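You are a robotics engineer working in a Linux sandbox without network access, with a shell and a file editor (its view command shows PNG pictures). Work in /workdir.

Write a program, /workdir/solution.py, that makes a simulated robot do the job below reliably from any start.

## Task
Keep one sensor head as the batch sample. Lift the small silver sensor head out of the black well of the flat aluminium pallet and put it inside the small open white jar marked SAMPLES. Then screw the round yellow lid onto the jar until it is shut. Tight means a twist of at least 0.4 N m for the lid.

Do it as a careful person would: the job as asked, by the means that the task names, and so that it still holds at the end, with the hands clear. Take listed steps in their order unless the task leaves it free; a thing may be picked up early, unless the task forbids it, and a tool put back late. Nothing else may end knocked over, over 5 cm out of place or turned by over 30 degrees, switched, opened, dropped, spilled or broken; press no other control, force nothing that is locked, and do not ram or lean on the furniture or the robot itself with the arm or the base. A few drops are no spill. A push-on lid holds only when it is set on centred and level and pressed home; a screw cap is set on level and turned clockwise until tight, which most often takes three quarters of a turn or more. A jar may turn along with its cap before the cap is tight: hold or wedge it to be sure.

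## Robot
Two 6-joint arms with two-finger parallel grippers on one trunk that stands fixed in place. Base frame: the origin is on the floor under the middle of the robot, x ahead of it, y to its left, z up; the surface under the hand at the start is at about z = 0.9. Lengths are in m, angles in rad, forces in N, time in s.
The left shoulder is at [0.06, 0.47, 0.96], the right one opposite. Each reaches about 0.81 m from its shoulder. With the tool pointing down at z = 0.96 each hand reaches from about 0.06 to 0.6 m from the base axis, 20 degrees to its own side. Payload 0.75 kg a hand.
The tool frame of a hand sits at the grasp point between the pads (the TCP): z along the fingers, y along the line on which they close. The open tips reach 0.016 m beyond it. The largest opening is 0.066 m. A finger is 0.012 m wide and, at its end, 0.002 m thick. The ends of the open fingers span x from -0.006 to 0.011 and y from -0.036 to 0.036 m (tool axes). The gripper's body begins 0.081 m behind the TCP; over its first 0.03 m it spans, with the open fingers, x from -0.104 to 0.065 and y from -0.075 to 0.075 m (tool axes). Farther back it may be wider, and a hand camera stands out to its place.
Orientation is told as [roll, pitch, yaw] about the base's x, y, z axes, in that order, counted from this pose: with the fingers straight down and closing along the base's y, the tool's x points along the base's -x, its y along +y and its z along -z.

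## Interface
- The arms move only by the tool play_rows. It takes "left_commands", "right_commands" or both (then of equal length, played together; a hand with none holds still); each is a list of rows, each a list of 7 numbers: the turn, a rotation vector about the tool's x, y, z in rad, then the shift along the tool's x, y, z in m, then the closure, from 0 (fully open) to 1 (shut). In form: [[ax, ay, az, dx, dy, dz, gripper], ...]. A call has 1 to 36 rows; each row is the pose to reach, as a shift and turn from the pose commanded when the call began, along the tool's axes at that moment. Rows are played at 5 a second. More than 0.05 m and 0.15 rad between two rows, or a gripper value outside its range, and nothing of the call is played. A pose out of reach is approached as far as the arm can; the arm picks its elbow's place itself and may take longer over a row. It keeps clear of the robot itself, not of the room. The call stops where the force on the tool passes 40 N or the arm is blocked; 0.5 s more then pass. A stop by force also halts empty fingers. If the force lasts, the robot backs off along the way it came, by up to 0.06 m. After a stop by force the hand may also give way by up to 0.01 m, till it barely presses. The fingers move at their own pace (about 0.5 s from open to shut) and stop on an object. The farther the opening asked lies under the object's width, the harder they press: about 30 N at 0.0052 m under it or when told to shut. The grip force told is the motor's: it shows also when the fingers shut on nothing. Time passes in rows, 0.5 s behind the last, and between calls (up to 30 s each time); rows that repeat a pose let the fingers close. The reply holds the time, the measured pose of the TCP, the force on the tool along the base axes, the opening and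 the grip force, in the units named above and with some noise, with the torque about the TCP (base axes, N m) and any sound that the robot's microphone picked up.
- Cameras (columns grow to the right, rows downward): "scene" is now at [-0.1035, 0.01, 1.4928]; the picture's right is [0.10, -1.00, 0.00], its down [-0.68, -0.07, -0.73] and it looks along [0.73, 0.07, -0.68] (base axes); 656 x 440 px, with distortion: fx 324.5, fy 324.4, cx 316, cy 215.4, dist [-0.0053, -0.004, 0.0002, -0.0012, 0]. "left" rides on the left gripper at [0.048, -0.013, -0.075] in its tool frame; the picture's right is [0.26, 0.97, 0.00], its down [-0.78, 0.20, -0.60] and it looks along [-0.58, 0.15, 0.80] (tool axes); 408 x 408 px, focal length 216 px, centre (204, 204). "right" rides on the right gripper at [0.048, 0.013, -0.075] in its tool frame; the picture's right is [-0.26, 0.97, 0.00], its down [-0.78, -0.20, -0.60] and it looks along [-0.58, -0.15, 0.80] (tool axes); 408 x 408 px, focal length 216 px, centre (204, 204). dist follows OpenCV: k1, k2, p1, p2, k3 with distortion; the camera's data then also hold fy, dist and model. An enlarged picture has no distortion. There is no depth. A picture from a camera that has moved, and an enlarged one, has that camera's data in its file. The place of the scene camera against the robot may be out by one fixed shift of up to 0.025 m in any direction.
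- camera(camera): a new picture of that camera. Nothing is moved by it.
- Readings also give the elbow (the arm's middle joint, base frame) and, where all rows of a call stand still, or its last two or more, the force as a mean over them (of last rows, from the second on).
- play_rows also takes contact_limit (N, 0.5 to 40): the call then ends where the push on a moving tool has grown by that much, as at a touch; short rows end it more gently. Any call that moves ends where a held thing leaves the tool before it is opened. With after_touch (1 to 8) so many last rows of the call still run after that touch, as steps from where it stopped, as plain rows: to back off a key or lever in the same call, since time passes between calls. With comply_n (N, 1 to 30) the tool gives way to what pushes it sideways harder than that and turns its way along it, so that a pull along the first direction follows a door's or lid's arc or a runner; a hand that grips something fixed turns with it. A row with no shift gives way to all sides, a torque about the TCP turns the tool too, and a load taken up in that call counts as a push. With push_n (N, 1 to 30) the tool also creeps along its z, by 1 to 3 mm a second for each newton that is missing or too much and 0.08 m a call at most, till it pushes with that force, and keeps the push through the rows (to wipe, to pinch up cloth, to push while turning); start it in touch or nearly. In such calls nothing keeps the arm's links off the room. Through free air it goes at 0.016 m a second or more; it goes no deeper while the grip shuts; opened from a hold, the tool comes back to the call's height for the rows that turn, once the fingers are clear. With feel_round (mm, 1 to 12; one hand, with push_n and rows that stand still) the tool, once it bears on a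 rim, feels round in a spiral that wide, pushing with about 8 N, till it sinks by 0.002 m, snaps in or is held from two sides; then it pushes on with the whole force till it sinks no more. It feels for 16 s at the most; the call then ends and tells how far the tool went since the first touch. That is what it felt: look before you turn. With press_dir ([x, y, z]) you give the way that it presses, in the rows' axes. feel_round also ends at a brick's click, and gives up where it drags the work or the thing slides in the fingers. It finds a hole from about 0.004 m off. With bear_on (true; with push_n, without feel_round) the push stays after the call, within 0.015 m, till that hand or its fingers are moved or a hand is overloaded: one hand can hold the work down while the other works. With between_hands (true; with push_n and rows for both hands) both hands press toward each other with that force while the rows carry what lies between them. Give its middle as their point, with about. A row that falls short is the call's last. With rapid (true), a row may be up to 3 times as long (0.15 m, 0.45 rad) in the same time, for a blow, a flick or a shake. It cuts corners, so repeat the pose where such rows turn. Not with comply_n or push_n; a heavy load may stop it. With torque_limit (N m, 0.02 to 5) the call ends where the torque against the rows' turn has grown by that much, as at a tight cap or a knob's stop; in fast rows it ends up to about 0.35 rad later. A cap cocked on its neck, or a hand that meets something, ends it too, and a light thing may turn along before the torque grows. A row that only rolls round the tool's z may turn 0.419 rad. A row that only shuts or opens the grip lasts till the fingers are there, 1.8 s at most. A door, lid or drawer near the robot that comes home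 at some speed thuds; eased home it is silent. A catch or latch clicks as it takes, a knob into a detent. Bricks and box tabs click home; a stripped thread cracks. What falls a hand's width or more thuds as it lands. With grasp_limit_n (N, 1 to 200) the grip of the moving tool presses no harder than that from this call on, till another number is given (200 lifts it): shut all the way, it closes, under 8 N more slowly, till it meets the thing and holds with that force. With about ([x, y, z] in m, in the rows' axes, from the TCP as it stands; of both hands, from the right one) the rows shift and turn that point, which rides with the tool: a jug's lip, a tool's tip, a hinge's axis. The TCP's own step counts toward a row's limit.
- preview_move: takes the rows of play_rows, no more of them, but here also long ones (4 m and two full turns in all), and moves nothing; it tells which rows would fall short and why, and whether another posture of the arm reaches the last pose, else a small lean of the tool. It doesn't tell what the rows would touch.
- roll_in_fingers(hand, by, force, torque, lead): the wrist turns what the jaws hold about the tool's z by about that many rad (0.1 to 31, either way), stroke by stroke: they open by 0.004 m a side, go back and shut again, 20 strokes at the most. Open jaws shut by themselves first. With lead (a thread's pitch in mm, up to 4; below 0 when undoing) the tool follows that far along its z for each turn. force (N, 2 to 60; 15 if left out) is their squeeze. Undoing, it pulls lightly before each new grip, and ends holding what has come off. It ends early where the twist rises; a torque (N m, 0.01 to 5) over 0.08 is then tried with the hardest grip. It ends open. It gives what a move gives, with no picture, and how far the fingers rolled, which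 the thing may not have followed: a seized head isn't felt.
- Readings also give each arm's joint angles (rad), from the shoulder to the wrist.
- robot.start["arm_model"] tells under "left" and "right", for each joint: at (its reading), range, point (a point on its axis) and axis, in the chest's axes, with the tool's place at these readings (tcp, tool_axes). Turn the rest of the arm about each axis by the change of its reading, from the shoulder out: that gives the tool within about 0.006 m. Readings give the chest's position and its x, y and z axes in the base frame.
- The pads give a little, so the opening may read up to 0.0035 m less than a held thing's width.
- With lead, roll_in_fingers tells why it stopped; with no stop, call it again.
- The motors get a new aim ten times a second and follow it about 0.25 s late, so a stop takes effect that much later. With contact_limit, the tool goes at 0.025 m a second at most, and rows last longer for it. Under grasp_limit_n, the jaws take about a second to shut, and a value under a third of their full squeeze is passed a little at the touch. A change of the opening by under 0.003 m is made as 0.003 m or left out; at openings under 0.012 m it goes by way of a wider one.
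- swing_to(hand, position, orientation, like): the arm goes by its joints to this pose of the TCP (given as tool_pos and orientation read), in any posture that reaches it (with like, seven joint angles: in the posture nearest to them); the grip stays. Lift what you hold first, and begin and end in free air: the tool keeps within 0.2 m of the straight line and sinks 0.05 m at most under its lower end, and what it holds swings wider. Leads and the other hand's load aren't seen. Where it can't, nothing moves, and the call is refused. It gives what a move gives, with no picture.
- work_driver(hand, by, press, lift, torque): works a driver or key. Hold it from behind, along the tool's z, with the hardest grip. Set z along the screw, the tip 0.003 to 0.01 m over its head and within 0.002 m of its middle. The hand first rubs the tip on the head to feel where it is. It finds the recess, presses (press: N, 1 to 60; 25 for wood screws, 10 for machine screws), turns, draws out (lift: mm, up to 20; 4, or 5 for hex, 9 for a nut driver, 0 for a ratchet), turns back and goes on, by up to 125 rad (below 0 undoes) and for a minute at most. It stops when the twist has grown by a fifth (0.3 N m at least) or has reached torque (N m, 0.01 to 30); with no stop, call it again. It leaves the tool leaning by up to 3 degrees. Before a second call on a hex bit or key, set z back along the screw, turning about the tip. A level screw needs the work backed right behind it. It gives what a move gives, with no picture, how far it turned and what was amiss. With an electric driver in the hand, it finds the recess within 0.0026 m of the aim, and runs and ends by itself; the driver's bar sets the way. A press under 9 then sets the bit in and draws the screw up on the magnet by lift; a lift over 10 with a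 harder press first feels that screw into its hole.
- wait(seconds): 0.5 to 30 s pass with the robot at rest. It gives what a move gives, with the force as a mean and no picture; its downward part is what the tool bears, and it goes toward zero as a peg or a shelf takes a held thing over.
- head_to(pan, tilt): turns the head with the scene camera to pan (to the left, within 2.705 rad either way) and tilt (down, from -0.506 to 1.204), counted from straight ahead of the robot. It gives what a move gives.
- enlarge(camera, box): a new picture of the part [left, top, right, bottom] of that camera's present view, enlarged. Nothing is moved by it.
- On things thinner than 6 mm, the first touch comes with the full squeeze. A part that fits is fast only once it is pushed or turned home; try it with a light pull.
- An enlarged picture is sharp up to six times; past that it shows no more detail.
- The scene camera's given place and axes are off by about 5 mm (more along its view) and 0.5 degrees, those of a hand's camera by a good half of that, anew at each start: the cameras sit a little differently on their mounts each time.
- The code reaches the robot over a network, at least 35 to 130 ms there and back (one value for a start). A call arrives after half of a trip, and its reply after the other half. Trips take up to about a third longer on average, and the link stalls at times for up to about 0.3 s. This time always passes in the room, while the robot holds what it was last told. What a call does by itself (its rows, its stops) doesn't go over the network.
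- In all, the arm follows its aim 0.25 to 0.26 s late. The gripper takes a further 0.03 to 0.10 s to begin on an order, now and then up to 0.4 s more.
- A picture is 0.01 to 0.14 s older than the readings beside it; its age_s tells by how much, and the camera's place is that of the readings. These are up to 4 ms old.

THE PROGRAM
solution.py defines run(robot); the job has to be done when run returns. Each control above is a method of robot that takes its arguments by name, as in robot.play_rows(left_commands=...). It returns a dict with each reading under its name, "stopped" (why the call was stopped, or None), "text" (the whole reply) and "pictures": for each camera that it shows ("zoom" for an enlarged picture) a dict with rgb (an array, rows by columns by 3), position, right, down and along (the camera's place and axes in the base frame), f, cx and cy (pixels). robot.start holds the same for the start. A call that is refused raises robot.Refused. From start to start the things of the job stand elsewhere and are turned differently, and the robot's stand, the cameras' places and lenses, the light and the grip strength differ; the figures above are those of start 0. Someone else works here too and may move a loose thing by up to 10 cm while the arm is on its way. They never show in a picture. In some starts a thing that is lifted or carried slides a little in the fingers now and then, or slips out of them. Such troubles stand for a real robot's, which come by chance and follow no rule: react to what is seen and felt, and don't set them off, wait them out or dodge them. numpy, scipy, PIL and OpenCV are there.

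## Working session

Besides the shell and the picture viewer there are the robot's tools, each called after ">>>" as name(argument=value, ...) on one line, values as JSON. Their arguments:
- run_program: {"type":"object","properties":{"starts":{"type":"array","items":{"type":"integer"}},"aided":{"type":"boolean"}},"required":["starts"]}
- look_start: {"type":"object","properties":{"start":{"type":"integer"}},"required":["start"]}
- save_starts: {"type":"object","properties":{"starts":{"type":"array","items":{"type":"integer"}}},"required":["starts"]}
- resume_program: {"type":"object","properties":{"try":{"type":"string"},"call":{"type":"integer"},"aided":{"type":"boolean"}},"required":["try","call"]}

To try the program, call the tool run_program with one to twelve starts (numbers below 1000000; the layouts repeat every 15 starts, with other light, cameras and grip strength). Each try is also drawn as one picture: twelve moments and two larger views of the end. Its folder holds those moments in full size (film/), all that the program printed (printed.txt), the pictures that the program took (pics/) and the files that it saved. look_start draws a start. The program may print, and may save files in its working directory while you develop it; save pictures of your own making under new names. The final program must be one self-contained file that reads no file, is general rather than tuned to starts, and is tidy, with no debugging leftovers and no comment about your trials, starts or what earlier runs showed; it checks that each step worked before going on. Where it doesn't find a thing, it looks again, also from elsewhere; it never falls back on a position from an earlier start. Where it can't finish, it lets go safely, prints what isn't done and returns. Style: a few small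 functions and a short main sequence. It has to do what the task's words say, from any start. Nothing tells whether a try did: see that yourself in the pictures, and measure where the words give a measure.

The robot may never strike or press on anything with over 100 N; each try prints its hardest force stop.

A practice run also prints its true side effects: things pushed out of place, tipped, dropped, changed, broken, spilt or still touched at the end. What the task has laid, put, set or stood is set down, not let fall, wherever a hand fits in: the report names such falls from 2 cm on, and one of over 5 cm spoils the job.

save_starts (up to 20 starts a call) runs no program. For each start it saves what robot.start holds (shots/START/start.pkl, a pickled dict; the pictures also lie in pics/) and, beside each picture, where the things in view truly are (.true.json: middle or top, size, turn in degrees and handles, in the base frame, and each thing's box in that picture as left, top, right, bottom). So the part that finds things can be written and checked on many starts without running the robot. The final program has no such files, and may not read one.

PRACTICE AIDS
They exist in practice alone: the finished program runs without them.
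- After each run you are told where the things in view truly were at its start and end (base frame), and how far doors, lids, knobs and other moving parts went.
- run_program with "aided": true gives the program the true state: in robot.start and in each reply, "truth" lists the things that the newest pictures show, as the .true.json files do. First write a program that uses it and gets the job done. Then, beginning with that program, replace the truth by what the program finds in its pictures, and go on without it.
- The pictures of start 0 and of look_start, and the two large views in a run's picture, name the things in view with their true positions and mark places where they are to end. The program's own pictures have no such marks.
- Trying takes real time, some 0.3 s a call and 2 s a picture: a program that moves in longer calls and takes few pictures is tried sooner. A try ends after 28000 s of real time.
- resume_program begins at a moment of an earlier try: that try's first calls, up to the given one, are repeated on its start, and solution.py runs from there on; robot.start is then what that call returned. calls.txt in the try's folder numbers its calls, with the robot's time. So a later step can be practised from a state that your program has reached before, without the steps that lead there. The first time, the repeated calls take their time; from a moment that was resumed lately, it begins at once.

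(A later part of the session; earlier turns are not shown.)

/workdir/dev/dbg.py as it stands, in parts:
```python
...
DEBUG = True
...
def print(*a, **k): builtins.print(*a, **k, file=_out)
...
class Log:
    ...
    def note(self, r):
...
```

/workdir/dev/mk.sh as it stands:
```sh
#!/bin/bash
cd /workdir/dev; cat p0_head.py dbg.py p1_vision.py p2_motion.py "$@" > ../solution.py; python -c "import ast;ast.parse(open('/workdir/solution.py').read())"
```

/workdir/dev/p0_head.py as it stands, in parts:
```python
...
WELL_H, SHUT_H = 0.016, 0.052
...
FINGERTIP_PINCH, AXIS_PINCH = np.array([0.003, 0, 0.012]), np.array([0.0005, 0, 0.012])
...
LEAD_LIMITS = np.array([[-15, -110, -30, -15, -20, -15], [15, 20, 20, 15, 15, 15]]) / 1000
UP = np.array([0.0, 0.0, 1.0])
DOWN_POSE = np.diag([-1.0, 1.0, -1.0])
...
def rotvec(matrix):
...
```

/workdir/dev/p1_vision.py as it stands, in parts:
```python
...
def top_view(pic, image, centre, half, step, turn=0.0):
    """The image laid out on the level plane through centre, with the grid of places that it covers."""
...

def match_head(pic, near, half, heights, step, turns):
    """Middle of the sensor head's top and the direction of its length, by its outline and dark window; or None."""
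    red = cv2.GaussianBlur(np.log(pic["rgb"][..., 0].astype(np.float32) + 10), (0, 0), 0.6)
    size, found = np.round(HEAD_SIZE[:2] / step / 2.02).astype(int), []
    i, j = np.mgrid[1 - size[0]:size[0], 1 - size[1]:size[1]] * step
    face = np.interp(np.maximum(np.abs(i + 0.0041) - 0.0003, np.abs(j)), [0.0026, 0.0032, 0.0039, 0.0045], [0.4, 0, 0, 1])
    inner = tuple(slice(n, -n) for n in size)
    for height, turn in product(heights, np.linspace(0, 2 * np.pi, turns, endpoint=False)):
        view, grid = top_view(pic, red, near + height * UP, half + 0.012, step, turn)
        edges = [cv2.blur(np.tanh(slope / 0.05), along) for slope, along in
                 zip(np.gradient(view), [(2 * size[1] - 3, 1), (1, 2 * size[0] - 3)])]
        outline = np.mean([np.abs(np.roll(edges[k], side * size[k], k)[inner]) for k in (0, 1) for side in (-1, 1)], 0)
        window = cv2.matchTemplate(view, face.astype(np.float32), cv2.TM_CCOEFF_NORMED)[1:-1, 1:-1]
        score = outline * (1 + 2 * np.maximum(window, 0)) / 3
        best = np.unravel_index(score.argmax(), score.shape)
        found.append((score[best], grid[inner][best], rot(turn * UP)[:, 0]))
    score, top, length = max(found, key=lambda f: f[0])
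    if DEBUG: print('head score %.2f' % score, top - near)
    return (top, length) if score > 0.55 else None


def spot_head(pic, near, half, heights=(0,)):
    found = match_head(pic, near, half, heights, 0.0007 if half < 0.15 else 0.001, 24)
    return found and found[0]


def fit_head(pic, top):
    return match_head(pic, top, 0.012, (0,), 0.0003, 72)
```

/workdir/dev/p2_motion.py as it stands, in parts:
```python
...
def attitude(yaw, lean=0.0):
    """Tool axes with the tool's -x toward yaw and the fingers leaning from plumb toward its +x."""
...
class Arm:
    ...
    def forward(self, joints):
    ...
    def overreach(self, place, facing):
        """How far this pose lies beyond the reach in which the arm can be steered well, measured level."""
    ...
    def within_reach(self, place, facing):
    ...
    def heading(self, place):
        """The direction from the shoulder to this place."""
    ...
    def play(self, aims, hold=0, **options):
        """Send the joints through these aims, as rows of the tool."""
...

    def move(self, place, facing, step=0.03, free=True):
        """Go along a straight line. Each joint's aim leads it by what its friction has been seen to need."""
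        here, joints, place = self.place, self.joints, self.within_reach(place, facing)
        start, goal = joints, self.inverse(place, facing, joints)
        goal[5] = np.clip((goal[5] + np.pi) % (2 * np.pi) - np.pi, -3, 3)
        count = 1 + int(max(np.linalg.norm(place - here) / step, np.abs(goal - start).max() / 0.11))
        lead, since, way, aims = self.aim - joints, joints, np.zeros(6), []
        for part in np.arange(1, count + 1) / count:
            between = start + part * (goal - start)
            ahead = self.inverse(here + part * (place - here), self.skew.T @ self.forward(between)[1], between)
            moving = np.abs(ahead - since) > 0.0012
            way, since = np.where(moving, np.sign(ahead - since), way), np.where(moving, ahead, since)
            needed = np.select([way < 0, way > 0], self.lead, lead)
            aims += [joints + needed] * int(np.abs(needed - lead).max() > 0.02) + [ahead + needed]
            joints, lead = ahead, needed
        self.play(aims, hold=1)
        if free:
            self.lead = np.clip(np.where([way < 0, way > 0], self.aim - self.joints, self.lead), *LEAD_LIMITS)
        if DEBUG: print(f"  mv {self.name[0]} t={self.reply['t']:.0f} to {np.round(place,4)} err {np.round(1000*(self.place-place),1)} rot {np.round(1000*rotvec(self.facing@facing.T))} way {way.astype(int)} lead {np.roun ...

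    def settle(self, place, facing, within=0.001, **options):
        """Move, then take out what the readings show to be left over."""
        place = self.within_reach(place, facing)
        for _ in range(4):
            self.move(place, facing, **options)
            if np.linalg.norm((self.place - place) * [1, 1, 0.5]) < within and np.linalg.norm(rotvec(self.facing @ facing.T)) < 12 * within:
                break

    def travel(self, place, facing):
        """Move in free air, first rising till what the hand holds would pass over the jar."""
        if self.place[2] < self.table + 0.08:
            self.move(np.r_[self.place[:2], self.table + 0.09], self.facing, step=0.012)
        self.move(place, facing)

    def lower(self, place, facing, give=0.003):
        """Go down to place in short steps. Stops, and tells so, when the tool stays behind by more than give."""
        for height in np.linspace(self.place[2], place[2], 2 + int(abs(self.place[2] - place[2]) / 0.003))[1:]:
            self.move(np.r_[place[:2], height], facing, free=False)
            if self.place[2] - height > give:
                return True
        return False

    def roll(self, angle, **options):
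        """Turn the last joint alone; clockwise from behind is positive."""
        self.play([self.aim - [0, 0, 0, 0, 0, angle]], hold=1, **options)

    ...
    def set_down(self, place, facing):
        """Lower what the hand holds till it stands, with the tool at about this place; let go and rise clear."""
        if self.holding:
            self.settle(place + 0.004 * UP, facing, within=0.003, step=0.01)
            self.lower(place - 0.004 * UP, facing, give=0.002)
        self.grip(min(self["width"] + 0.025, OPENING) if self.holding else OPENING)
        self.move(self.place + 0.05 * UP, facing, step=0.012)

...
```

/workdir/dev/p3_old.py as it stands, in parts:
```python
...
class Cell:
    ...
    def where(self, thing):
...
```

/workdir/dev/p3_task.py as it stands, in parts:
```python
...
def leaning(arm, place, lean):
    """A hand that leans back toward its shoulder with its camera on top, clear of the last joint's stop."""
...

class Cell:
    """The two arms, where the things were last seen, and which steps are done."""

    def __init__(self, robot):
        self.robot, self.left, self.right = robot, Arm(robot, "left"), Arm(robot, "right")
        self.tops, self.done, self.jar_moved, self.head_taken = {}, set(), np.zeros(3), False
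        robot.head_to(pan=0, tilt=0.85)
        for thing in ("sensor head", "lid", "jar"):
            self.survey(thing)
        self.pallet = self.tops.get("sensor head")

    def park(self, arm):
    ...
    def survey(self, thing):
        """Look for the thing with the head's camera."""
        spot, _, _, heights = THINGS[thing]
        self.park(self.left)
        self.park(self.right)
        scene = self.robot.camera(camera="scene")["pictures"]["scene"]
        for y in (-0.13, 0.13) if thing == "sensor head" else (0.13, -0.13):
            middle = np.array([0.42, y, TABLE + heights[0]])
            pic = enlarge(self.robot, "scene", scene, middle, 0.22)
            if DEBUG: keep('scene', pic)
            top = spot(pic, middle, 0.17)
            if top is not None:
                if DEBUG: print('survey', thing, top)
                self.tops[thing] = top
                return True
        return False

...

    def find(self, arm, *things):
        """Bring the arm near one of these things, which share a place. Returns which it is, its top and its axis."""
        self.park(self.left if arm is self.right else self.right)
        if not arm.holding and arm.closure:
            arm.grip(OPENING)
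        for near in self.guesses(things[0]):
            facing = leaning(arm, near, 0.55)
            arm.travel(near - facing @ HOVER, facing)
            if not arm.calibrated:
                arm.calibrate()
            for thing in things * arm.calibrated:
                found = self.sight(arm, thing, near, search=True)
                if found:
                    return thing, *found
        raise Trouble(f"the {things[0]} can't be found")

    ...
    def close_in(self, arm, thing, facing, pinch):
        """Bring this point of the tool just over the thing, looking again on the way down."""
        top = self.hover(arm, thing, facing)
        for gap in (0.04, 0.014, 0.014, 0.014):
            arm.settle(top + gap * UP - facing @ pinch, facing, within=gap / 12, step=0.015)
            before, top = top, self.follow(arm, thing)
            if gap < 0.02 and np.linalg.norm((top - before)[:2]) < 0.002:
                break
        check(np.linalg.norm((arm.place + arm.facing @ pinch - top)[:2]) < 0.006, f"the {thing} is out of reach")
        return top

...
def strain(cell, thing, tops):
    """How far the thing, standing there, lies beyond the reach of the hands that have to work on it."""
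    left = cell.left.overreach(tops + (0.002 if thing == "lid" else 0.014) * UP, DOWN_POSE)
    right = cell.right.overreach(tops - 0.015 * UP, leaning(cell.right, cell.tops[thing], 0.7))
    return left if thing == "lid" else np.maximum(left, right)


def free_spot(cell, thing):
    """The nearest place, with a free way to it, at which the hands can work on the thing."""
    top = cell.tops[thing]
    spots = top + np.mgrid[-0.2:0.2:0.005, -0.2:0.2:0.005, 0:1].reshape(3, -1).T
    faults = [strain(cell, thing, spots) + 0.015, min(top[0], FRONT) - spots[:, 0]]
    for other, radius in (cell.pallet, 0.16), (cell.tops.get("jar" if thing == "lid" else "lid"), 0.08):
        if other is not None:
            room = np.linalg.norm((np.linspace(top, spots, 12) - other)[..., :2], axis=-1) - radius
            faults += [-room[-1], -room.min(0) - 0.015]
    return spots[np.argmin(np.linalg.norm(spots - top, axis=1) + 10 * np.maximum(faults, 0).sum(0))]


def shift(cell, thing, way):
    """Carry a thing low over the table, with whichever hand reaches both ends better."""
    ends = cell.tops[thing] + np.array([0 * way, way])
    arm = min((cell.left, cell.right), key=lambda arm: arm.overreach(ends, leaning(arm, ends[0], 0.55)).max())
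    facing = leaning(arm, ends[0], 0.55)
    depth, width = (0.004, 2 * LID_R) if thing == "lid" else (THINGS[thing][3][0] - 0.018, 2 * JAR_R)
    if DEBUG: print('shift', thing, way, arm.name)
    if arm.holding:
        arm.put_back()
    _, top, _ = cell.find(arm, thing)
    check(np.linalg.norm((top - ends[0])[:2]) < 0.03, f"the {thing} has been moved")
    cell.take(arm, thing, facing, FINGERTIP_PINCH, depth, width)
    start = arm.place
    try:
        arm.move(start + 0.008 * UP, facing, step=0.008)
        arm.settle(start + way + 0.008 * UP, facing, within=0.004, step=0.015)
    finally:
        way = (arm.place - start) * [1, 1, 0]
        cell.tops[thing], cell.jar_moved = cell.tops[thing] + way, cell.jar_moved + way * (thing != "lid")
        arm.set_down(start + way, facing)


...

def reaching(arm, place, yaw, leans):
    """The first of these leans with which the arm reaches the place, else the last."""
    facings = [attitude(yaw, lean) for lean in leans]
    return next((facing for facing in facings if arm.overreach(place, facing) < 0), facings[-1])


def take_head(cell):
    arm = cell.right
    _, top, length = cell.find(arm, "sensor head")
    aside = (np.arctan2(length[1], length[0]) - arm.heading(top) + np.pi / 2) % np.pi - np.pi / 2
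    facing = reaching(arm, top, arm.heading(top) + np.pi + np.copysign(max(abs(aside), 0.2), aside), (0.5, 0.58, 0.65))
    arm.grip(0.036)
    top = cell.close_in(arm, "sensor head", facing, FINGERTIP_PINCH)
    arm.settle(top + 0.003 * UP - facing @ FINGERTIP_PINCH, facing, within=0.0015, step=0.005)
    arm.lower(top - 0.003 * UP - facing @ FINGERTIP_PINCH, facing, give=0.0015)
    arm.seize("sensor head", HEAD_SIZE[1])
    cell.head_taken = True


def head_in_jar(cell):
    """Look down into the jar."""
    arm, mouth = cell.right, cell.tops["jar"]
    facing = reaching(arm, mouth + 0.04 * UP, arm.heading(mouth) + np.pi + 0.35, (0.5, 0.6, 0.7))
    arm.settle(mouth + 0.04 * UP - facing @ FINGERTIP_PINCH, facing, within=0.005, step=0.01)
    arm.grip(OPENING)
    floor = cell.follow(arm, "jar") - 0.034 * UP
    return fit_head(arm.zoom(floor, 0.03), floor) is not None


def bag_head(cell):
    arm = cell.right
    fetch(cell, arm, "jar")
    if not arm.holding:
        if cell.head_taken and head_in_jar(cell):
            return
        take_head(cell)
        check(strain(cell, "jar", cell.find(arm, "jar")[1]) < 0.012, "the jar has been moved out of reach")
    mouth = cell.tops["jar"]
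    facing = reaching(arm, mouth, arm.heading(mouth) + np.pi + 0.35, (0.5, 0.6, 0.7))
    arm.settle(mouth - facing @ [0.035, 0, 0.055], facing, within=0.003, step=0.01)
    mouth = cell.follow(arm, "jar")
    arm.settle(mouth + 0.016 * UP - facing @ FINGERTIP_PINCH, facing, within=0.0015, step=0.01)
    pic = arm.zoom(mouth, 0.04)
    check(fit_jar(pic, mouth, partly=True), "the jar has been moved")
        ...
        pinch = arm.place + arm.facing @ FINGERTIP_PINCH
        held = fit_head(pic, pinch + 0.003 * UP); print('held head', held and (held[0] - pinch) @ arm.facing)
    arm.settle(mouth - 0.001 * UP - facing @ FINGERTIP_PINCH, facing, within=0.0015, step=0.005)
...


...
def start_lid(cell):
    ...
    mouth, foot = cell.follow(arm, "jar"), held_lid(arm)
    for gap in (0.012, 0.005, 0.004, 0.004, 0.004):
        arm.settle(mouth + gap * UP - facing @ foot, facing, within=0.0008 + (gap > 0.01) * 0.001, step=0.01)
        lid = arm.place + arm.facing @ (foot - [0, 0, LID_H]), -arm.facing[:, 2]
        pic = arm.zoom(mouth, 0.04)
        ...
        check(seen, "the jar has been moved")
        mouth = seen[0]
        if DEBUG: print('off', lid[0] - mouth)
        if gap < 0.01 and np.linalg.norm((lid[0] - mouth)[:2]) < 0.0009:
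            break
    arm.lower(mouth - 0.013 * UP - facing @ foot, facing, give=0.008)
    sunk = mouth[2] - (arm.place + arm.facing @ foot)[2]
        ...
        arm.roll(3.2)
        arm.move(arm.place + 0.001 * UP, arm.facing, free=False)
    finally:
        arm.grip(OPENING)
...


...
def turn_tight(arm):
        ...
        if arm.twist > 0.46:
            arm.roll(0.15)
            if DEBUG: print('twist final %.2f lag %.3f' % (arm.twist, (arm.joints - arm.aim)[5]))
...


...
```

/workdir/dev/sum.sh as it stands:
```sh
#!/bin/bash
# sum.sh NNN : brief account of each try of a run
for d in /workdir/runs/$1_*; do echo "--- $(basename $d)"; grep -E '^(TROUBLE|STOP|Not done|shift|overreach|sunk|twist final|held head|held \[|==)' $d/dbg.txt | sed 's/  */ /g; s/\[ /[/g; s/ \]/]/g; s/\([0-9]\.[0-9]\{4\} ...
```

```bash
cd /workdir/dev; python - <<'EOF'
s=open('p2_motion.py').read()
a=s.index('        self.play(aims, hold=1)\n        if free:'); b=s.index('    def travel(')
s=s[:a]+'''        self.play(aims, hold=1)
        self.learn(way)
        if DEBUG: print(f"  mv {self.name[0]} t={self.reply['t']:.0f} to {np.round(place,4)} err {np.round(1000*(self.place-place),1)} rot {np.round(1000*rotvec(self.facing@facing.T))} lead {np.round(1000*(self.aim-self.joints)).astype(int)} el {self.joints[2]:.2f} Fz {self['force'][2]} w {self['width']}")

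    def learn(self, way):
        self.lead = np.clip(np.where([way < 0, way > 0], self.aim - self.joints, self.lead), *LEAD_LIMITS)

    def nudge(self, place, within):
        """Take out a small error by the shoulder and the wrist alone. Returns which way each joint was sent."""
        joints, step = self.joints, np.zeros(6)
        jacobian = self.forward(joints)[2][:3]
        step[[1, 3, 4]] = np.clip(np.linalg.solve(jacobian[:, [1, 3, 4]], place - self.place), -0.04, 0.04)
        way = np.sign(step) * (np.abs(step) * np.linalg.norm(jacobian, axis=0) > within * np.array([1, 1.5, 1, 0.6, 0.6, 1]))
        if way.any():
            self.play([np.select([way < 0, way > 0], joints + step + self.lead, self.aim)], hold=1)
            if DEBUG: print(f"   nd err {np.round(1000*(self.place-place),1)} step {np.round(1000*(step*np.abs(way))[[1,3,4]])} lead {np.round(1000*(self.aim-self.joints)).astype(int)} q5 {joints[4]:.2f} Fz {self['force'][2]}")
        return way

    def settle(self, place, facing, within=0.001, step=0.03):
        """Move, then take out what the readings show to be left over."""
        place = self.within_reach(place, facing)
        for _ in range(3):
            self.move(place, facing, step)
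            if np.linalg.norm((self.place - place) * [1, 1, 0.4]) < 0.004 and np.linalg.norm(rotvec(self.facing @ facing.T)) < 0.025:
                break
        for _ in range(4):
            self.learn(self.nudge(place, within))

'''+s[b:]
s=s.replace("def move(self, place, facing, step=0.03, free=True):","def move(self, place, facing, step=0.03):")
a=s.index('    def lower('); b=s.index('    def roll(')
s=s[:a]+'''    def lower(self, place, give):
        """Go down to place in short steps, but stop when the tool stays behind by more than give."""
        for height in np.linspace(self.place[2], place[2], 2 + int(abs(self.place[2] - place[2]) / 0.0025))[1:]:
            self.nudge(np.r_[place[:2], height], 0.0006)
            if self.place[2] - height > give:
                break

'''+s[b:]
s=s.replace("self.lower(place - 0.004 * UP, facing, give=0.002)","self.lower(place - 0.005 * UP, give=0.002)")
open('p2_motion.py','w').write(s)

s=open('p1_vision.py').read()
s=s.replace('''        view, grid = top_view(pic, red, near + height * UP, half + 0.012, step, turn)
''','''        view, grid = top_view(pic, red, near + height * ray, half + 0.012, step, turn)
''')
s=s.replace('''def match_head(pic, near, half, heights, step, turns):''','''def match_head(pic, near, half, heights, ray, step, turns):''')
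s=s.replace("heights, 0.0007 if","heights, UP, 0.0007 if")
s=s.replace('''    return match_head(pic, top, 0.012, (0,), 0.0003, 72)
''','''    """The head lies in the well or on the table; its size in the picture tells which."""
    ray = top - pic["position"]
    return match_head(pic, top, 0.012, (-WELL_H, 0, WELL_H), ray / ray[2], 0.0003, 72)
''')
open('p1_vision.py','w').write(s)

s=open('p3_task.py').read()
s=s.replace("arm.lower(top - 0.003 * UP - facing @ FINGERTIP_PINCH, facing, give=0.0015)","arm.lower(top - 0.003 * UP - facing @ FINGERTIP_PINCH, give=0.0015)")
s=s.replace("arm.lower(mouth - 0.013 * UP - facing @ foot, facing, give=0.008)","arm.lower(np.r_[aim[:2], aim[2] - gap - 0.013], give=0.008)")
s=s.replace('''        arm.settle(mouth + gap * UP - facing @ foot, facing, within=0.0008 + (gap > 0.01) * 0.001, step=0.01)
        lid =''','''        if gap > 0.004:
            arm.settle(mouth + gap * UP - facing @ foot, facing, within=gap / 8, step=0.01)
        else:
            arm.adjust(mouth + gap * UP - arm.facing @ foot, 0.0005)
        lid =''')
s=s.replace('''        mouth = seen[0]
''','''        mouth = seen[0]
        aim = mouth + gap * UP - arm.facing @ foot
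''')
s=s.replace("for gap in (0.012, 0.005, 0.004, 0.004, 0.004):","for gap in (0.012, 0.005, 0.004, 0.004, 0.004):")
s=s.replace("        arm.move(arm.place + 0.001 * UP, arm.facing, free=False)\n","        arm.nudge(arm.place + 0.001 * UP, 0.0005)\n")
s=s.replace("if gap < 0.02 and np.linalg.norm((top - before)[:2]) < 0.002:","if gap < 0.02 and np.linalg.norm((top - before) * [1, 1, 0.3]) < 0.002:")
s=s.replace('''    arm = min((cell.left, cell.right), key=lambda arm: arm.overreach(ends, leaning(arm, ends[0], 0.55)).max())
    facing = leaning(arm, ends[0], 0.55)
''','''    arm = min((cell.left, cell.right), key=lambda arm: arm.overreach(ends, leaning(arm, ends[0], 0.55)).max())
    facing = reaching(arm, ends, [leaning(arm, ends[0], lean) for lean in (0.3, 0.42, 0.55)])
''')
a=s.index('def reaching('); b=s.index('def take_head(')
s=s[:a]+s[b:]
s=s.replace('''class Cell:''','''def reaching(arm, places, facings):
    """The first of these attitudes in which the arm reaches the places, else the last."""
    return next((facing for facing in facings if np.max(arm.overreach(places, facing)) < 0), facings[-1])


class Cell:''')
s=s.replace('''    facing = reaching(arm, top, arm.heading(top) + np.pi + np.copysign(max(abs(aside), 0.2), aside), (0.5, 0.58, 0.65))
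''','''    yaw = arm.heading(top) + np.pi + np.copysign(max(abs(aside), 0.2), aside)
    facing = reaching(arm, top, [attitude(yaw, lean) for lean in (0.5, 0.58, 0.65)])
''')
s=s.replace("reaching(arm, mouth + 0.04 * UP, arm.heading(mouth) + np.pi + 0.35, (0.5, 0.6, 0.7))","reaching(arm, mouth + 0.04 * UP, [leaning(arm, mouth, lean) for lean in (0.5, 0.6, 0.7)])")
s=s.replace("reaching(arm, mouth, arm.heading(mouth) + np.pi + 0.35, (0.5, 0.6, 0.7))","reaching(arm, mouth, [leaning(arm, mouth, lean) for lean in (0.5, 0.6, 0.7)])")
s=s.replace('''    left = cell.left.overreach(tops + (0.002 if thing == "lid" else 0.014) * UP, DOWN_POSE)
    right = cell.right.overreach(tops - 0.015 * UP, leaning(cell.right, cell.tops[thing], 0.7))
    return left if thing == "lid" else np.maximum(left, right)
''','''    left = cell.left.overreach(tops + 0.014 * UP, DOWN_POSE)
    right = cell.right.overreach(tops - 0.015 * UP, leaning(cell.right, cell.tops[thing], 0.7))
    return left - 0.01 if thing == "lid" else np.maximum(left, right)
''')
s=s.replace("arm.roll(0.15)","arm.roll(0.22)")
s=s.replace('''        self.pallet = self.tops.get("sensor head")
''','''        if "sensor head" in self.tops:
            self.tops["pallet"] = self.tops["sensor head"].copy()
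''')
s=s.replace("(cell.pallet, 0.16)",'(cell.tops.get("pallet"), 0.16)')
s=s.replace("self.tops, self.done, self.jar_moved, self.head_taken = {}, set(), np.zeros(3), False","self.tops, self.done, self.jar_moved, self.head_taken, self.offset = {}, set(), np.zeros(3), False, None")
s=s.replace('''        self.tops[thing] = top
        if DEBUG: print('sight\'''','''        self.note(thing, top)
        if DEBUG: print('sight\'''')
s=s.replace('''    def find(self''','''    def note(self, thing, top):
        """Keep where a hand has seen the thing. The first such sight shows how far out the head's camera is."""
        if self.offset is None:
            offset = (top - self.tops.get(thing, top)) * [1, 1, 0]
            self.offset = offset * (np.linalg.norm(offset) < 0.05)
            self.tops = {name: place + self.offset for name, place in self.tops.items()}
        self.tops[thing] = top

    def find(self''')
s=s.replace("        held = fit_head(pic, pinch + 0.003 * UP); print","        held = match_head(pic, pinch + 0.003 * UP, 0.008, (0,), UP, 0.0003, 72); print")
open('p3_task.py','w').write(s)
s=open('p2_motion.py').read()
s=s.replace('''        for _ in range(4):
            self.learn(self.nudge(place, within))
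''','''        self.adjust(place, within)
''')
s=s.replace('''    def settle(''','''    def adjust(self, place, within):
        for _ in range(4):
            self.learn(self.nudge(place, within))

    def settle(''')
open('p2_motion.py','w').write(s)
EOF
./mk.sh p3_task.py
```

```text
(no output)
```

>>> run_program(starts=[6,24,19,17], aided=true)

```text
start 6: the program ran to its end; ended at 322 s after 279 calls; force stops 0; side effects: none; picture: runs/020_start6/film.png
truly, at the start (base frame, m): sensor head middle [0.47, -0.19, 0.921], turned -90.0 degrees; sample jar middle [0.322, -0.095, 0.924], turned 30.0 degrees; lid middle [0.41, 0.05, 0.906], turned -90.0 degrees; conveyor pallet middle [0.47, -0.19, 0.912], turned -90.0 degrees; red emergency stop button middle [0.548, 0.195, 0.965], slid to 0.0 (shut 0.0, open 0.006); blue reset button middle [0.553, 0.275, 0.95], slid to -0.0 (shut 0.0, open 0.003); main switch middle [0.607, 0.185, 0.954], turned to 90.0 degrees (shut 0.0, open 90.0); conveyor switch middle [0.607, 0.245, 0.954], turned to 0.0 degrees (shut 0.0, open 70.0); black camera button middle [0.553, 0.325, 0.95], slid to -0.0 (shut 0.0, open 0.003); top right drawer middle [0.427, -0.118, 0.748], slid to 0.0 (shut 0.0, open 0.36); transfer switch middle [0.607, 0.305, 0.954], turned to 0.0 degrees (shut 0.0, open 70.0); white gauge button middle [0.553, 0.375, 0.95], slid to -0.0 (shut 0.0, open 0.003); cure time dial middle [0.72, 0.03, 1.019], turned to 0.0 degrees (shut 0.0, open 110.0)
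truly, at the end (base frame, m): sample jar middle [0.333, -0.097, 0.924], turned -145.0 degrees; white gauge button middle [0.553, 0.375, 0.95], slid to -0.0 (shut 0.0, open 0.003); black camera button middle [0.553, 0.325, 0.95], slid to -0.0 (shut 0.0, open 0.003); green glue button middle [0.553, 0.425, 0.95], slid to -0.0 (shut 0.0, open 0.003); lid middle [0.333, -0.097, 0.945], turned -99.0 degrees; blue reset button middle [0.553, 0.275, 0.95], slid to -0.0 (shut 0.0, open 0.003); conveyor pallet middle [0.47, -0.19, 0.912], turned -90.0 degrees; red emergency stop button middle [0.548, 0.195, 0.965], slid to 0.0 (shut 0.0, open 0.006); glue dose dial middle [0.607, 0.365, 0.954], turned to 55.0 degrees (shut 0.0, open 110.0); shuttle switch middle [0.607, 0.425, 0.954], turned to 0.0 degrees (shut 0.0, open 70.0); transfer switch middle [0.607, 0.305, 0.954], turned to 0.0 degrees (shut 0.0, open 70.0); conveyor switch middle [0.607, 0.245, 0.954], turned to 0.0 degrees (shut 0.0, open 70.0); main switch middle [0.607, 0.185, 0.954], turned to 90.0 degrees (shut 0.0, open 90.0); purge cup middle [0.55, 0.61, 0.915], turned -90.0 degrees
truly, parts that move: red emergency stop button slides from 0 (shut) to 6 (open) mm: 0 at the start, 0 to 0 on the way, 0 at the end; blue reset button slides from 0 (shut) to 3 (open) mm: -0 at the start, -0 to -0 on the way, -0 at the end; main switch turns from 0 (shut) to 90 (open) degrees: 90 at the start, 90 to 90 on the way, 90 at the end; conveyor switch turns from 0 (shut) to 70 (open) degrees: 0 at the start, 0 to 0 on the way, 0 at the end; black camera button slides from 0 (shut) to 3 (open) mm: -0 at the start, -0 to -0 on the way, -0 at the end; top right drawer slides from 0 (shut) to 360 (open) mm: 0 at the start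, 0 to 0 on the way, 0 at the end; transfer switch turns from 0 (shut) to 70 (open) degrees: 0 at the start, 0 to 0 on the way, 0 at the end; white gauge button slides from 0 (shut) to 3 (open) mm: -0 at the start, -0 to -0 on the way, -0 at the end

start 24: the program ran to its end; ended at 314 s after 262 calls; force stops 0; side effects: none; picture: runs/020_start24/film.png
truly, at the start (base frame, m): sensor head middle [0.47, -0.19, 0.921], turned -90.0 degrees; sample jar middle [0.317, -0.012, 0.924], turned -70.0 degrees; lid middle [0.41, 0.05, 0.906], turned -90.0 degrees; conveyor pallet middle [0.47, -0.19, 0.912], turned -90.0 degrees; red emergency stop button middle [0.548, 0.195, 0.965], slid to 0.0 (shut 0.0, open 0.006); blue reset button middle [0.553, 0.275, 0.95], slid to -0.0 (shut 0.0, open 0.003); main switch middle [0.607, 0.185, 0.954], turned to 90.0 degrees (shut 0.0, open 90.0); conveyor switch middle [0.607, 0.245, 0.954], turned to 0.0 degrees (shut 0.0, open 70.0); black camera button middle [0.553, 0.325, 0.95], slid to -0.0 (shut 0.0, open 0.003); top right drawer middle [0.427, -0.118, 0.748], slid to 0.0 (shut 0.0, open 0.36)
truly, at the end (base frame, m): sample jar middle [0.318, -0.01, 0.924], turned -89.0 degrees; white gauge button middle [0.553, 0.375, 0.95], slid to -0.0 (shut 0.0, open 0.003); black camera button middle [0.553, 0.325, 0.95], slid to -0.0 (shut 0.0, open 0.003); green glue button middle [0.553, 0.425, 0.95], slid to -0.0 (shut 0.0, open 0.003); blue reset button middle [0.553, 0.275, 0.95], slid to -0.0 (shut 0.0, open 0.003); red emergency stop button middle [0.548, 0.195, 0.965], slid to 0.0 (shut 0.0, open 0.006); conveyor pallet middle [0.47, -0.19, 0.912], turned -90.0 degrees; glue dose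 dial middle [0.607, 0.365, 0.954], turned to 55.0 degrees (shut 0.0, open 110.0); transfer switch middle [0.607, 0.305, 0.954], turned to 0.0 degrees (shut 0.0, open 70.0); shuttle switch middle [0.607, 0.425, 0.954], turned to 0.0 degrees (shut 0.0, open 70.0); conveyor switch middle [0.607, 0.245, 0.954], turned to 0.0 degrees (shut 0.0, open 70.0); lid middle [0.318, -0.01, 0.946], turned 74.0 degrees; main switch middle [0.607, 0.185, 0.954], turned to 90.0 degrees (shut 0.0, open 90.0); purge cup middle [0.55, 0.61, 0.915], turned -90.0 degrees
truly, parts that move: red emergency stop button slides from 0 (shut) to 6 (open) mm: 0 at the start, 0 to 0 on the way, 0 at the end; blue reset button slides from 0 (shut) to 3 (open) mm: -0 at the start, -0 to -0 on the way, -0 at the end; main switch turns from 0 (shut) to 90 (open) degrees: 90 at the start, 90 to 90 on the way, 90 at the end; conveyor switch turns from 0 (shut) to 70 (open) degrees: 0 at the start, 0 to 0 on the way, 0 at the end; black camera button slides from 0 (shut) to 3 (open) mm: -0 at the start, -0 to -0 on the way, -0 at the end; top right drawer slides from 0 (shut) to 360 (open) mm: 0 at the start, 0 to 0 on the way, 0 at the end; green glue button slides from 0 (shut) to 3 (open) mm: -0 at the start, -0 to -0 on the way, -0 at the end; transfer switch turns from 0 (shut) to 70 (open) degrees: 0 at the start, 0 to 0 on the way, 0 at the end

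start 19: the program ran to its end; ended at 386 s after 345 calls; force stops 0; side effects: none; picture: runs/020_start19/film.png
truly, at the start (base frame, m): sensor head middle [0.52, -0.14, 0.921], turned -90.0 degrees; sample jar middle [0.389, 0.06, 0.924], turned -154.0 degrees; lid middle [0.46, 0.1, 0.906], turned -90.0 degrees; conveyor pallet middle [0.52, -0.14, 0.912], turned -90.0 degrees; red emergency stop button middle [0.598, 0.245, 0.965], slid to 0.0 (shut 0.0, open 0.006); blue reset button middle [0.603, 0.325, 0.95], slid to -0.0 (shut 0.0, open 0.003); main switch middle [0.657, 0.235, 0.954], turned to 90.0 degrees (shut 0.0, open 90.0)
truly, at the end (base frame, m): sample jar middle [0.391, 0.066, 0.924], turned 152.0 degrees; lid middle [0.391, 0.066, 0.946], turned 24.0 degrees; black camera button middle [0.603, 0.375, 0.95], slid to -0.0 (shut 0.0, open 0.003); blue reset button middle [0.603, 0.325, 0.95], slid to -0.0 (shut 0.0, open 0.003); red emergency stop button middle [0.598, 0.245, 0.965], slid to 0.0 (shut 0.0, open 0.006); white gauge button middle [0.603, 0.425, 0.95], slid to -0.0 (shut 0.0, open 0.003); conveyor pallet middle [0.519, -0.14, 0.912], turned -90.0 degrees; transfer switch middle [0.657, 0.355, 0.954], turned to 0.0 degrees (shut 0.0, open 70.0); glue dose dial middle [0.657, 0.415, 0.954], turned to 55.0 degrees (shut 0.0, open 110.0); conveyor switch middle [0.657, 0.295, 0.954], turned to 0.0 degrees (shut 0.0, open 70.0); shuttle switch middle [0.657, 0.475, 0.954], turned to 0.0 degrees (shut 0.0, open 70.0); main switch middle [0.657, 0.235, 0.954], turned to 90.0 degrees (shut 0.0, open 90.0)
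truly, parts that move: red emergency stop button slides from 0 (shut) to 6 (open) mm: 0 at the start, 0 to 0 on the way, 0 at the end; blue reset button slides from 0 (shut) to 3 (open) mm: -0 at the start, -0 to -0 on the way, -0 at the end; main switch turns from 0 (shut) to 90 (open) degrees: 90 at the start, 90 to 90 on the way, 90 at the end; black camera button slides from 0 (shut) to 3 (open) mm: -0 at the start, -0 to -0 on the way, -0 at the end; white gauge button slides from 0 (shut) to 3 (open) mm: -0 at the start, -0 to -0 on the way, -0 at the end; green glue button slides from 0 (shut) to 3 (open) mm: -0 at the start, -0 to -0 on the way, -0 at the end; transfer switch turns from 0 (shut) to 70 (open) degrees: 0 at the start, 0 to 0 on the way, 0 at the end; conveyor switch turns from 0 (shut) to 70 (open) degrees: 0 at the start, 0 to 0 on the way, 0 at the end

start 17: the program ran to its end; ended at 324 s after 314 calls; force stops 0; side effects: none; picture: runs/020_start17/film.png
truly, at the start (base frame, m): sensor head middle [0.47, -0.04, 0.921], turned -90.0 degrees; sample jar middle [0.321, 0.133, 0.924], turned -148.0 degrees; lid middle [0.41, 0.2, 0.906], turned -90.0 degrees; red emergency stop button middle [0.548, 0.345, 0.965], slid to 0.0 (shut 0.0, open 0.006); blue reset button middle [0.553, 0.425, 0.95], slid to -0.0 (shut 0.0, open 0.003); conveyor pallet middle [0.47, -0.04, 0.912], turned -90.0 degrees; main switch middle [0.607, 0.335, 0.954], turned to 90.0 degrees (shut 0.0, open 90.0); conveyor switch middle [0.607, 0.395, 0.954], turned to 0.0 degrees (shut 0.0, open 70.0)
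truly, at the end (base frame, m): sample jar middle [0.325, 0.138, 0.924], turned -158.0 degrees; lid middle [0.325, 0.138, 0.946], turned 66.0 degrees; red emergency stop button middle [0.548, 0.345, 0.965], slid to 0.0 (shut 0.0, open 0.006); blue reset button middle [0.553, 0.425, 0.95], slid to -0.0 (shut 0.0, open 0.003); black camera button middle [0.553, 0.475, 0.95], slid to -0.0 (shut 0.0, open 0.003); main switch middle [0.607, 0.335, 0.954], turned to 90.0 degrees (shut 0.0, open 90.0); conveyor switch middle [0.607, 0.395, 0.954], turned to 0.0 degrees (shut 0.0, open 70.0); transfer switch middle [0.607, 0.455, 0.954], turned to 0.0 degrees (shut 0.0, open 70.0); green glue button middle [0.553, 0.575, 0.95], slid to -0.0 (shut 0.0, open 0.003); glue dose dial middle [0.607, 0.515, 0.954], turned to 55.0 degrees (shut 0.0, open 110.0)
truly, parts that move: red emergency stop button slides from 0 (shut) to 6 (open) mm: 0 at the start, 0 to 0 on the way, 0 at the end; blue reset button slides from 0 (shut) to 3 (open) mm: -0 at the start, -0 to -0 on the way, -0 at the end; main switch turns from 0 (shut) to 90 (open) degrees: 90 at the start, 90 to 90 on the way, 90 at the end; conveyor switch turns from 0 (shut) to 70 (open) degrees: 0 at the start, 0 to 0 on the way, 0 at the end; white gauge button slides from 0 (shut) to 3 (open) mm: -0 at the start, -0 to -0 on the way, -0 at the end; transfer switch turns from 0 (shut) to 70 (open) degrees: 0 at the start, 0 to 0 on the way, 0 at the end; green glue button slides from 0 (shut) to 3 (open) mm: -0 at the start, -0 to -0 on the way, -0 at the end; shuttle switch turns from 0 (shut) to 70 (open) degrees: 0 at the start, 0 to 0 on the way, 0 at the end
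```

```bash
cd /workdir; cat > dev/rel.py <<'EOF'
import sys,glob,re,ast
for d in sorted(glob.glob(f'/workdir/runs/{sys.argv[1]}_*')):
    L=open(d+'/dbg.txt').read().split('\n'); out=[]; lid=None; prev=None; total=0
    for i,l in enumerate(L):
        if l.startswith('sunk'): prev=None; total=0; out.append(l[:11])
        m=re.match(r'\s+TRUE (lid|sample jar) (\{.*\})',l)
        if m:
            t=ast.literal_eval(m.group(2))
            if m.group(1)=='lid': lid=t
            elif lid and lid['centre'][2]>0.93:
                rel=lid['yaw']-t['yaw']
                if prev is not None: total+=(prev-rel+30)%360-30
                prev=rel
                out.append(f"{total:.0f}deg d({1000*(lid['centre'][0]-t['centre'][0]):.0f},{1000*(lid['centre'][1]-t['centre'][1]):.0f}) z{1000*lid['centre'][2]-900:.0f} t{lid['tilt']}"); lid=None
    print(d.split('_')[-1],' | '.join(out))
EOF
dev/sum.sh 020; python dev/rel.py 020
```

```text
--- 020_start17
== bag_head 9|or jar -0.0198|TROUBLE: the sensor head has been moved|== bag_head 26|or jar -0.0177|held head None|== start_lid 71|TROUBLE: the jar can't be found|== start_lid 126|TROUBLE: the jar can't be found|== start_lid 180|ol jar -0.0158|ol lid -0.1050|held [-0.0003 0. 0.0064] [-0.0301 -0.0242 -0.9993]|sunk 0.0044|== tighten_lid 252|ol shut jar -0.0118|twist final 0.81 lag 0.052|== return_jar 309
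--- 020_start19
== bag_head 9|or jar -0.0032|held head [0.0008 -0.0002 -0.003]|== start_lid 61|ol jar -0.0048|ol lid -0.0104|held [0.0008 0.0001 0.0062] [-0.0401 -0.0073 -0.9992]|sunk 0.0013|TROUBLE: the lid doesn't go onto the neck|== start_lid 162|ol jar -0.0053|held [0.0009 0.0002 0.0064] [-0.0142 0.0017 -0.9999]|sunk 0.0027|TROUBLE: the lid doesn't go onto the neck|== start_lid 197|ol jar -0.0041|held [0.0016 0.0003 0.0056] [-0.0092 0.0178 -0.9998]|sunk 0.0069|== tighten_lid 231|ol shut jar -0.0082|TROUBLE: the fingers have missed the shut jar|== tighten_lid 276|ol shut jar -0.0078|twist final 0.71 lag 0.047|== return_jar 340
--- 020_start24
== bag_head 9|or jar 0.0170|shift jar [0. 0.04 0.] left|TROUBLE: the sensor head has been moved|== bag_head 69|or jar -0.0008|held head [0.0019 -0.0005 -0.0024]|== start_lid 115|ol jar -0.0156|ol lid -0.0020|held [0.0004 -0.0001 0.0047] [-0.0213 -0.0255 -0.9994]|sunk 0.0048|== tighten_lid 169|ol shut jar -0.0140|twist final 0.61 lag 0.036|== return_jar 223|shift shut jar [0.0007 -0.0406 -0.] left
--- 020_start6
== bag_head 10|or jar 0.0851|shift jar [0. 0.115 0.] right|held head [0.0013 -0.0002 -0.0027]|== start_lid 85|ol jar -0.0055|ol lid -0.0079|held [0.0004 -0. 0.007] [0.0025 -0.0132 -0.9999]|sunk 0.0070|== tighten_lid 140|ol shut jar -0.0129|twist final 0.81 lag 0.052|== return_jar 233|shift shut jar [-0.0002 -0.1156 -0.] right|TROUBLE: the shut jar has been moved|== return_jar 249|shift shut jar [-0.0002 -0.1156 -0.] right
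start17 sunk 0.0044 | 0deg d(0,0) z48 t1 | 175deg d(0,0) z47 t0 | 171deg d(0,10) z65 t28 | 268deg d(-1,9) z65 t28 | 267deg d(0,0) z46 t0
start19 sunk 0.0013 | 0deg d(0,-1) z54 t1 | 0deg d(0,-1) z54 t1 | sunk 0.0027 | 0deg d(1,-1) z54 t0 | 0deg d(1,-1) z54 t0 | sunk 0.0069 | 0deg d(0,0) z49 t1 | 134deg d(0,0) z47 t0 | 133deg d(0,0) z47 t0 | 133deg d(1,11) z62 t30 | 268deg d(1,10) z62 t29 | 262deg d(0,0) z46 t0
start24 sunk 0.0048 | 0deg d(1,0) z49 t2 | 164deg d(0,0) z47 t0 | 165deg d(0,11) z63 t27 | 265deg d(1,10) z64 t27 | 263deg d(0,0) z46 t0
start6 sunk 0.0070 | 0deg d(0,-1) z49 t1 | 9deg d(0,0) z48 t0 | 5deg d(2,12) z51 t29 | 265deg d(2,10) z49 t29 | 269deg d(0,0) z45 t0 | 269deg d(0,0) z45 t0
```

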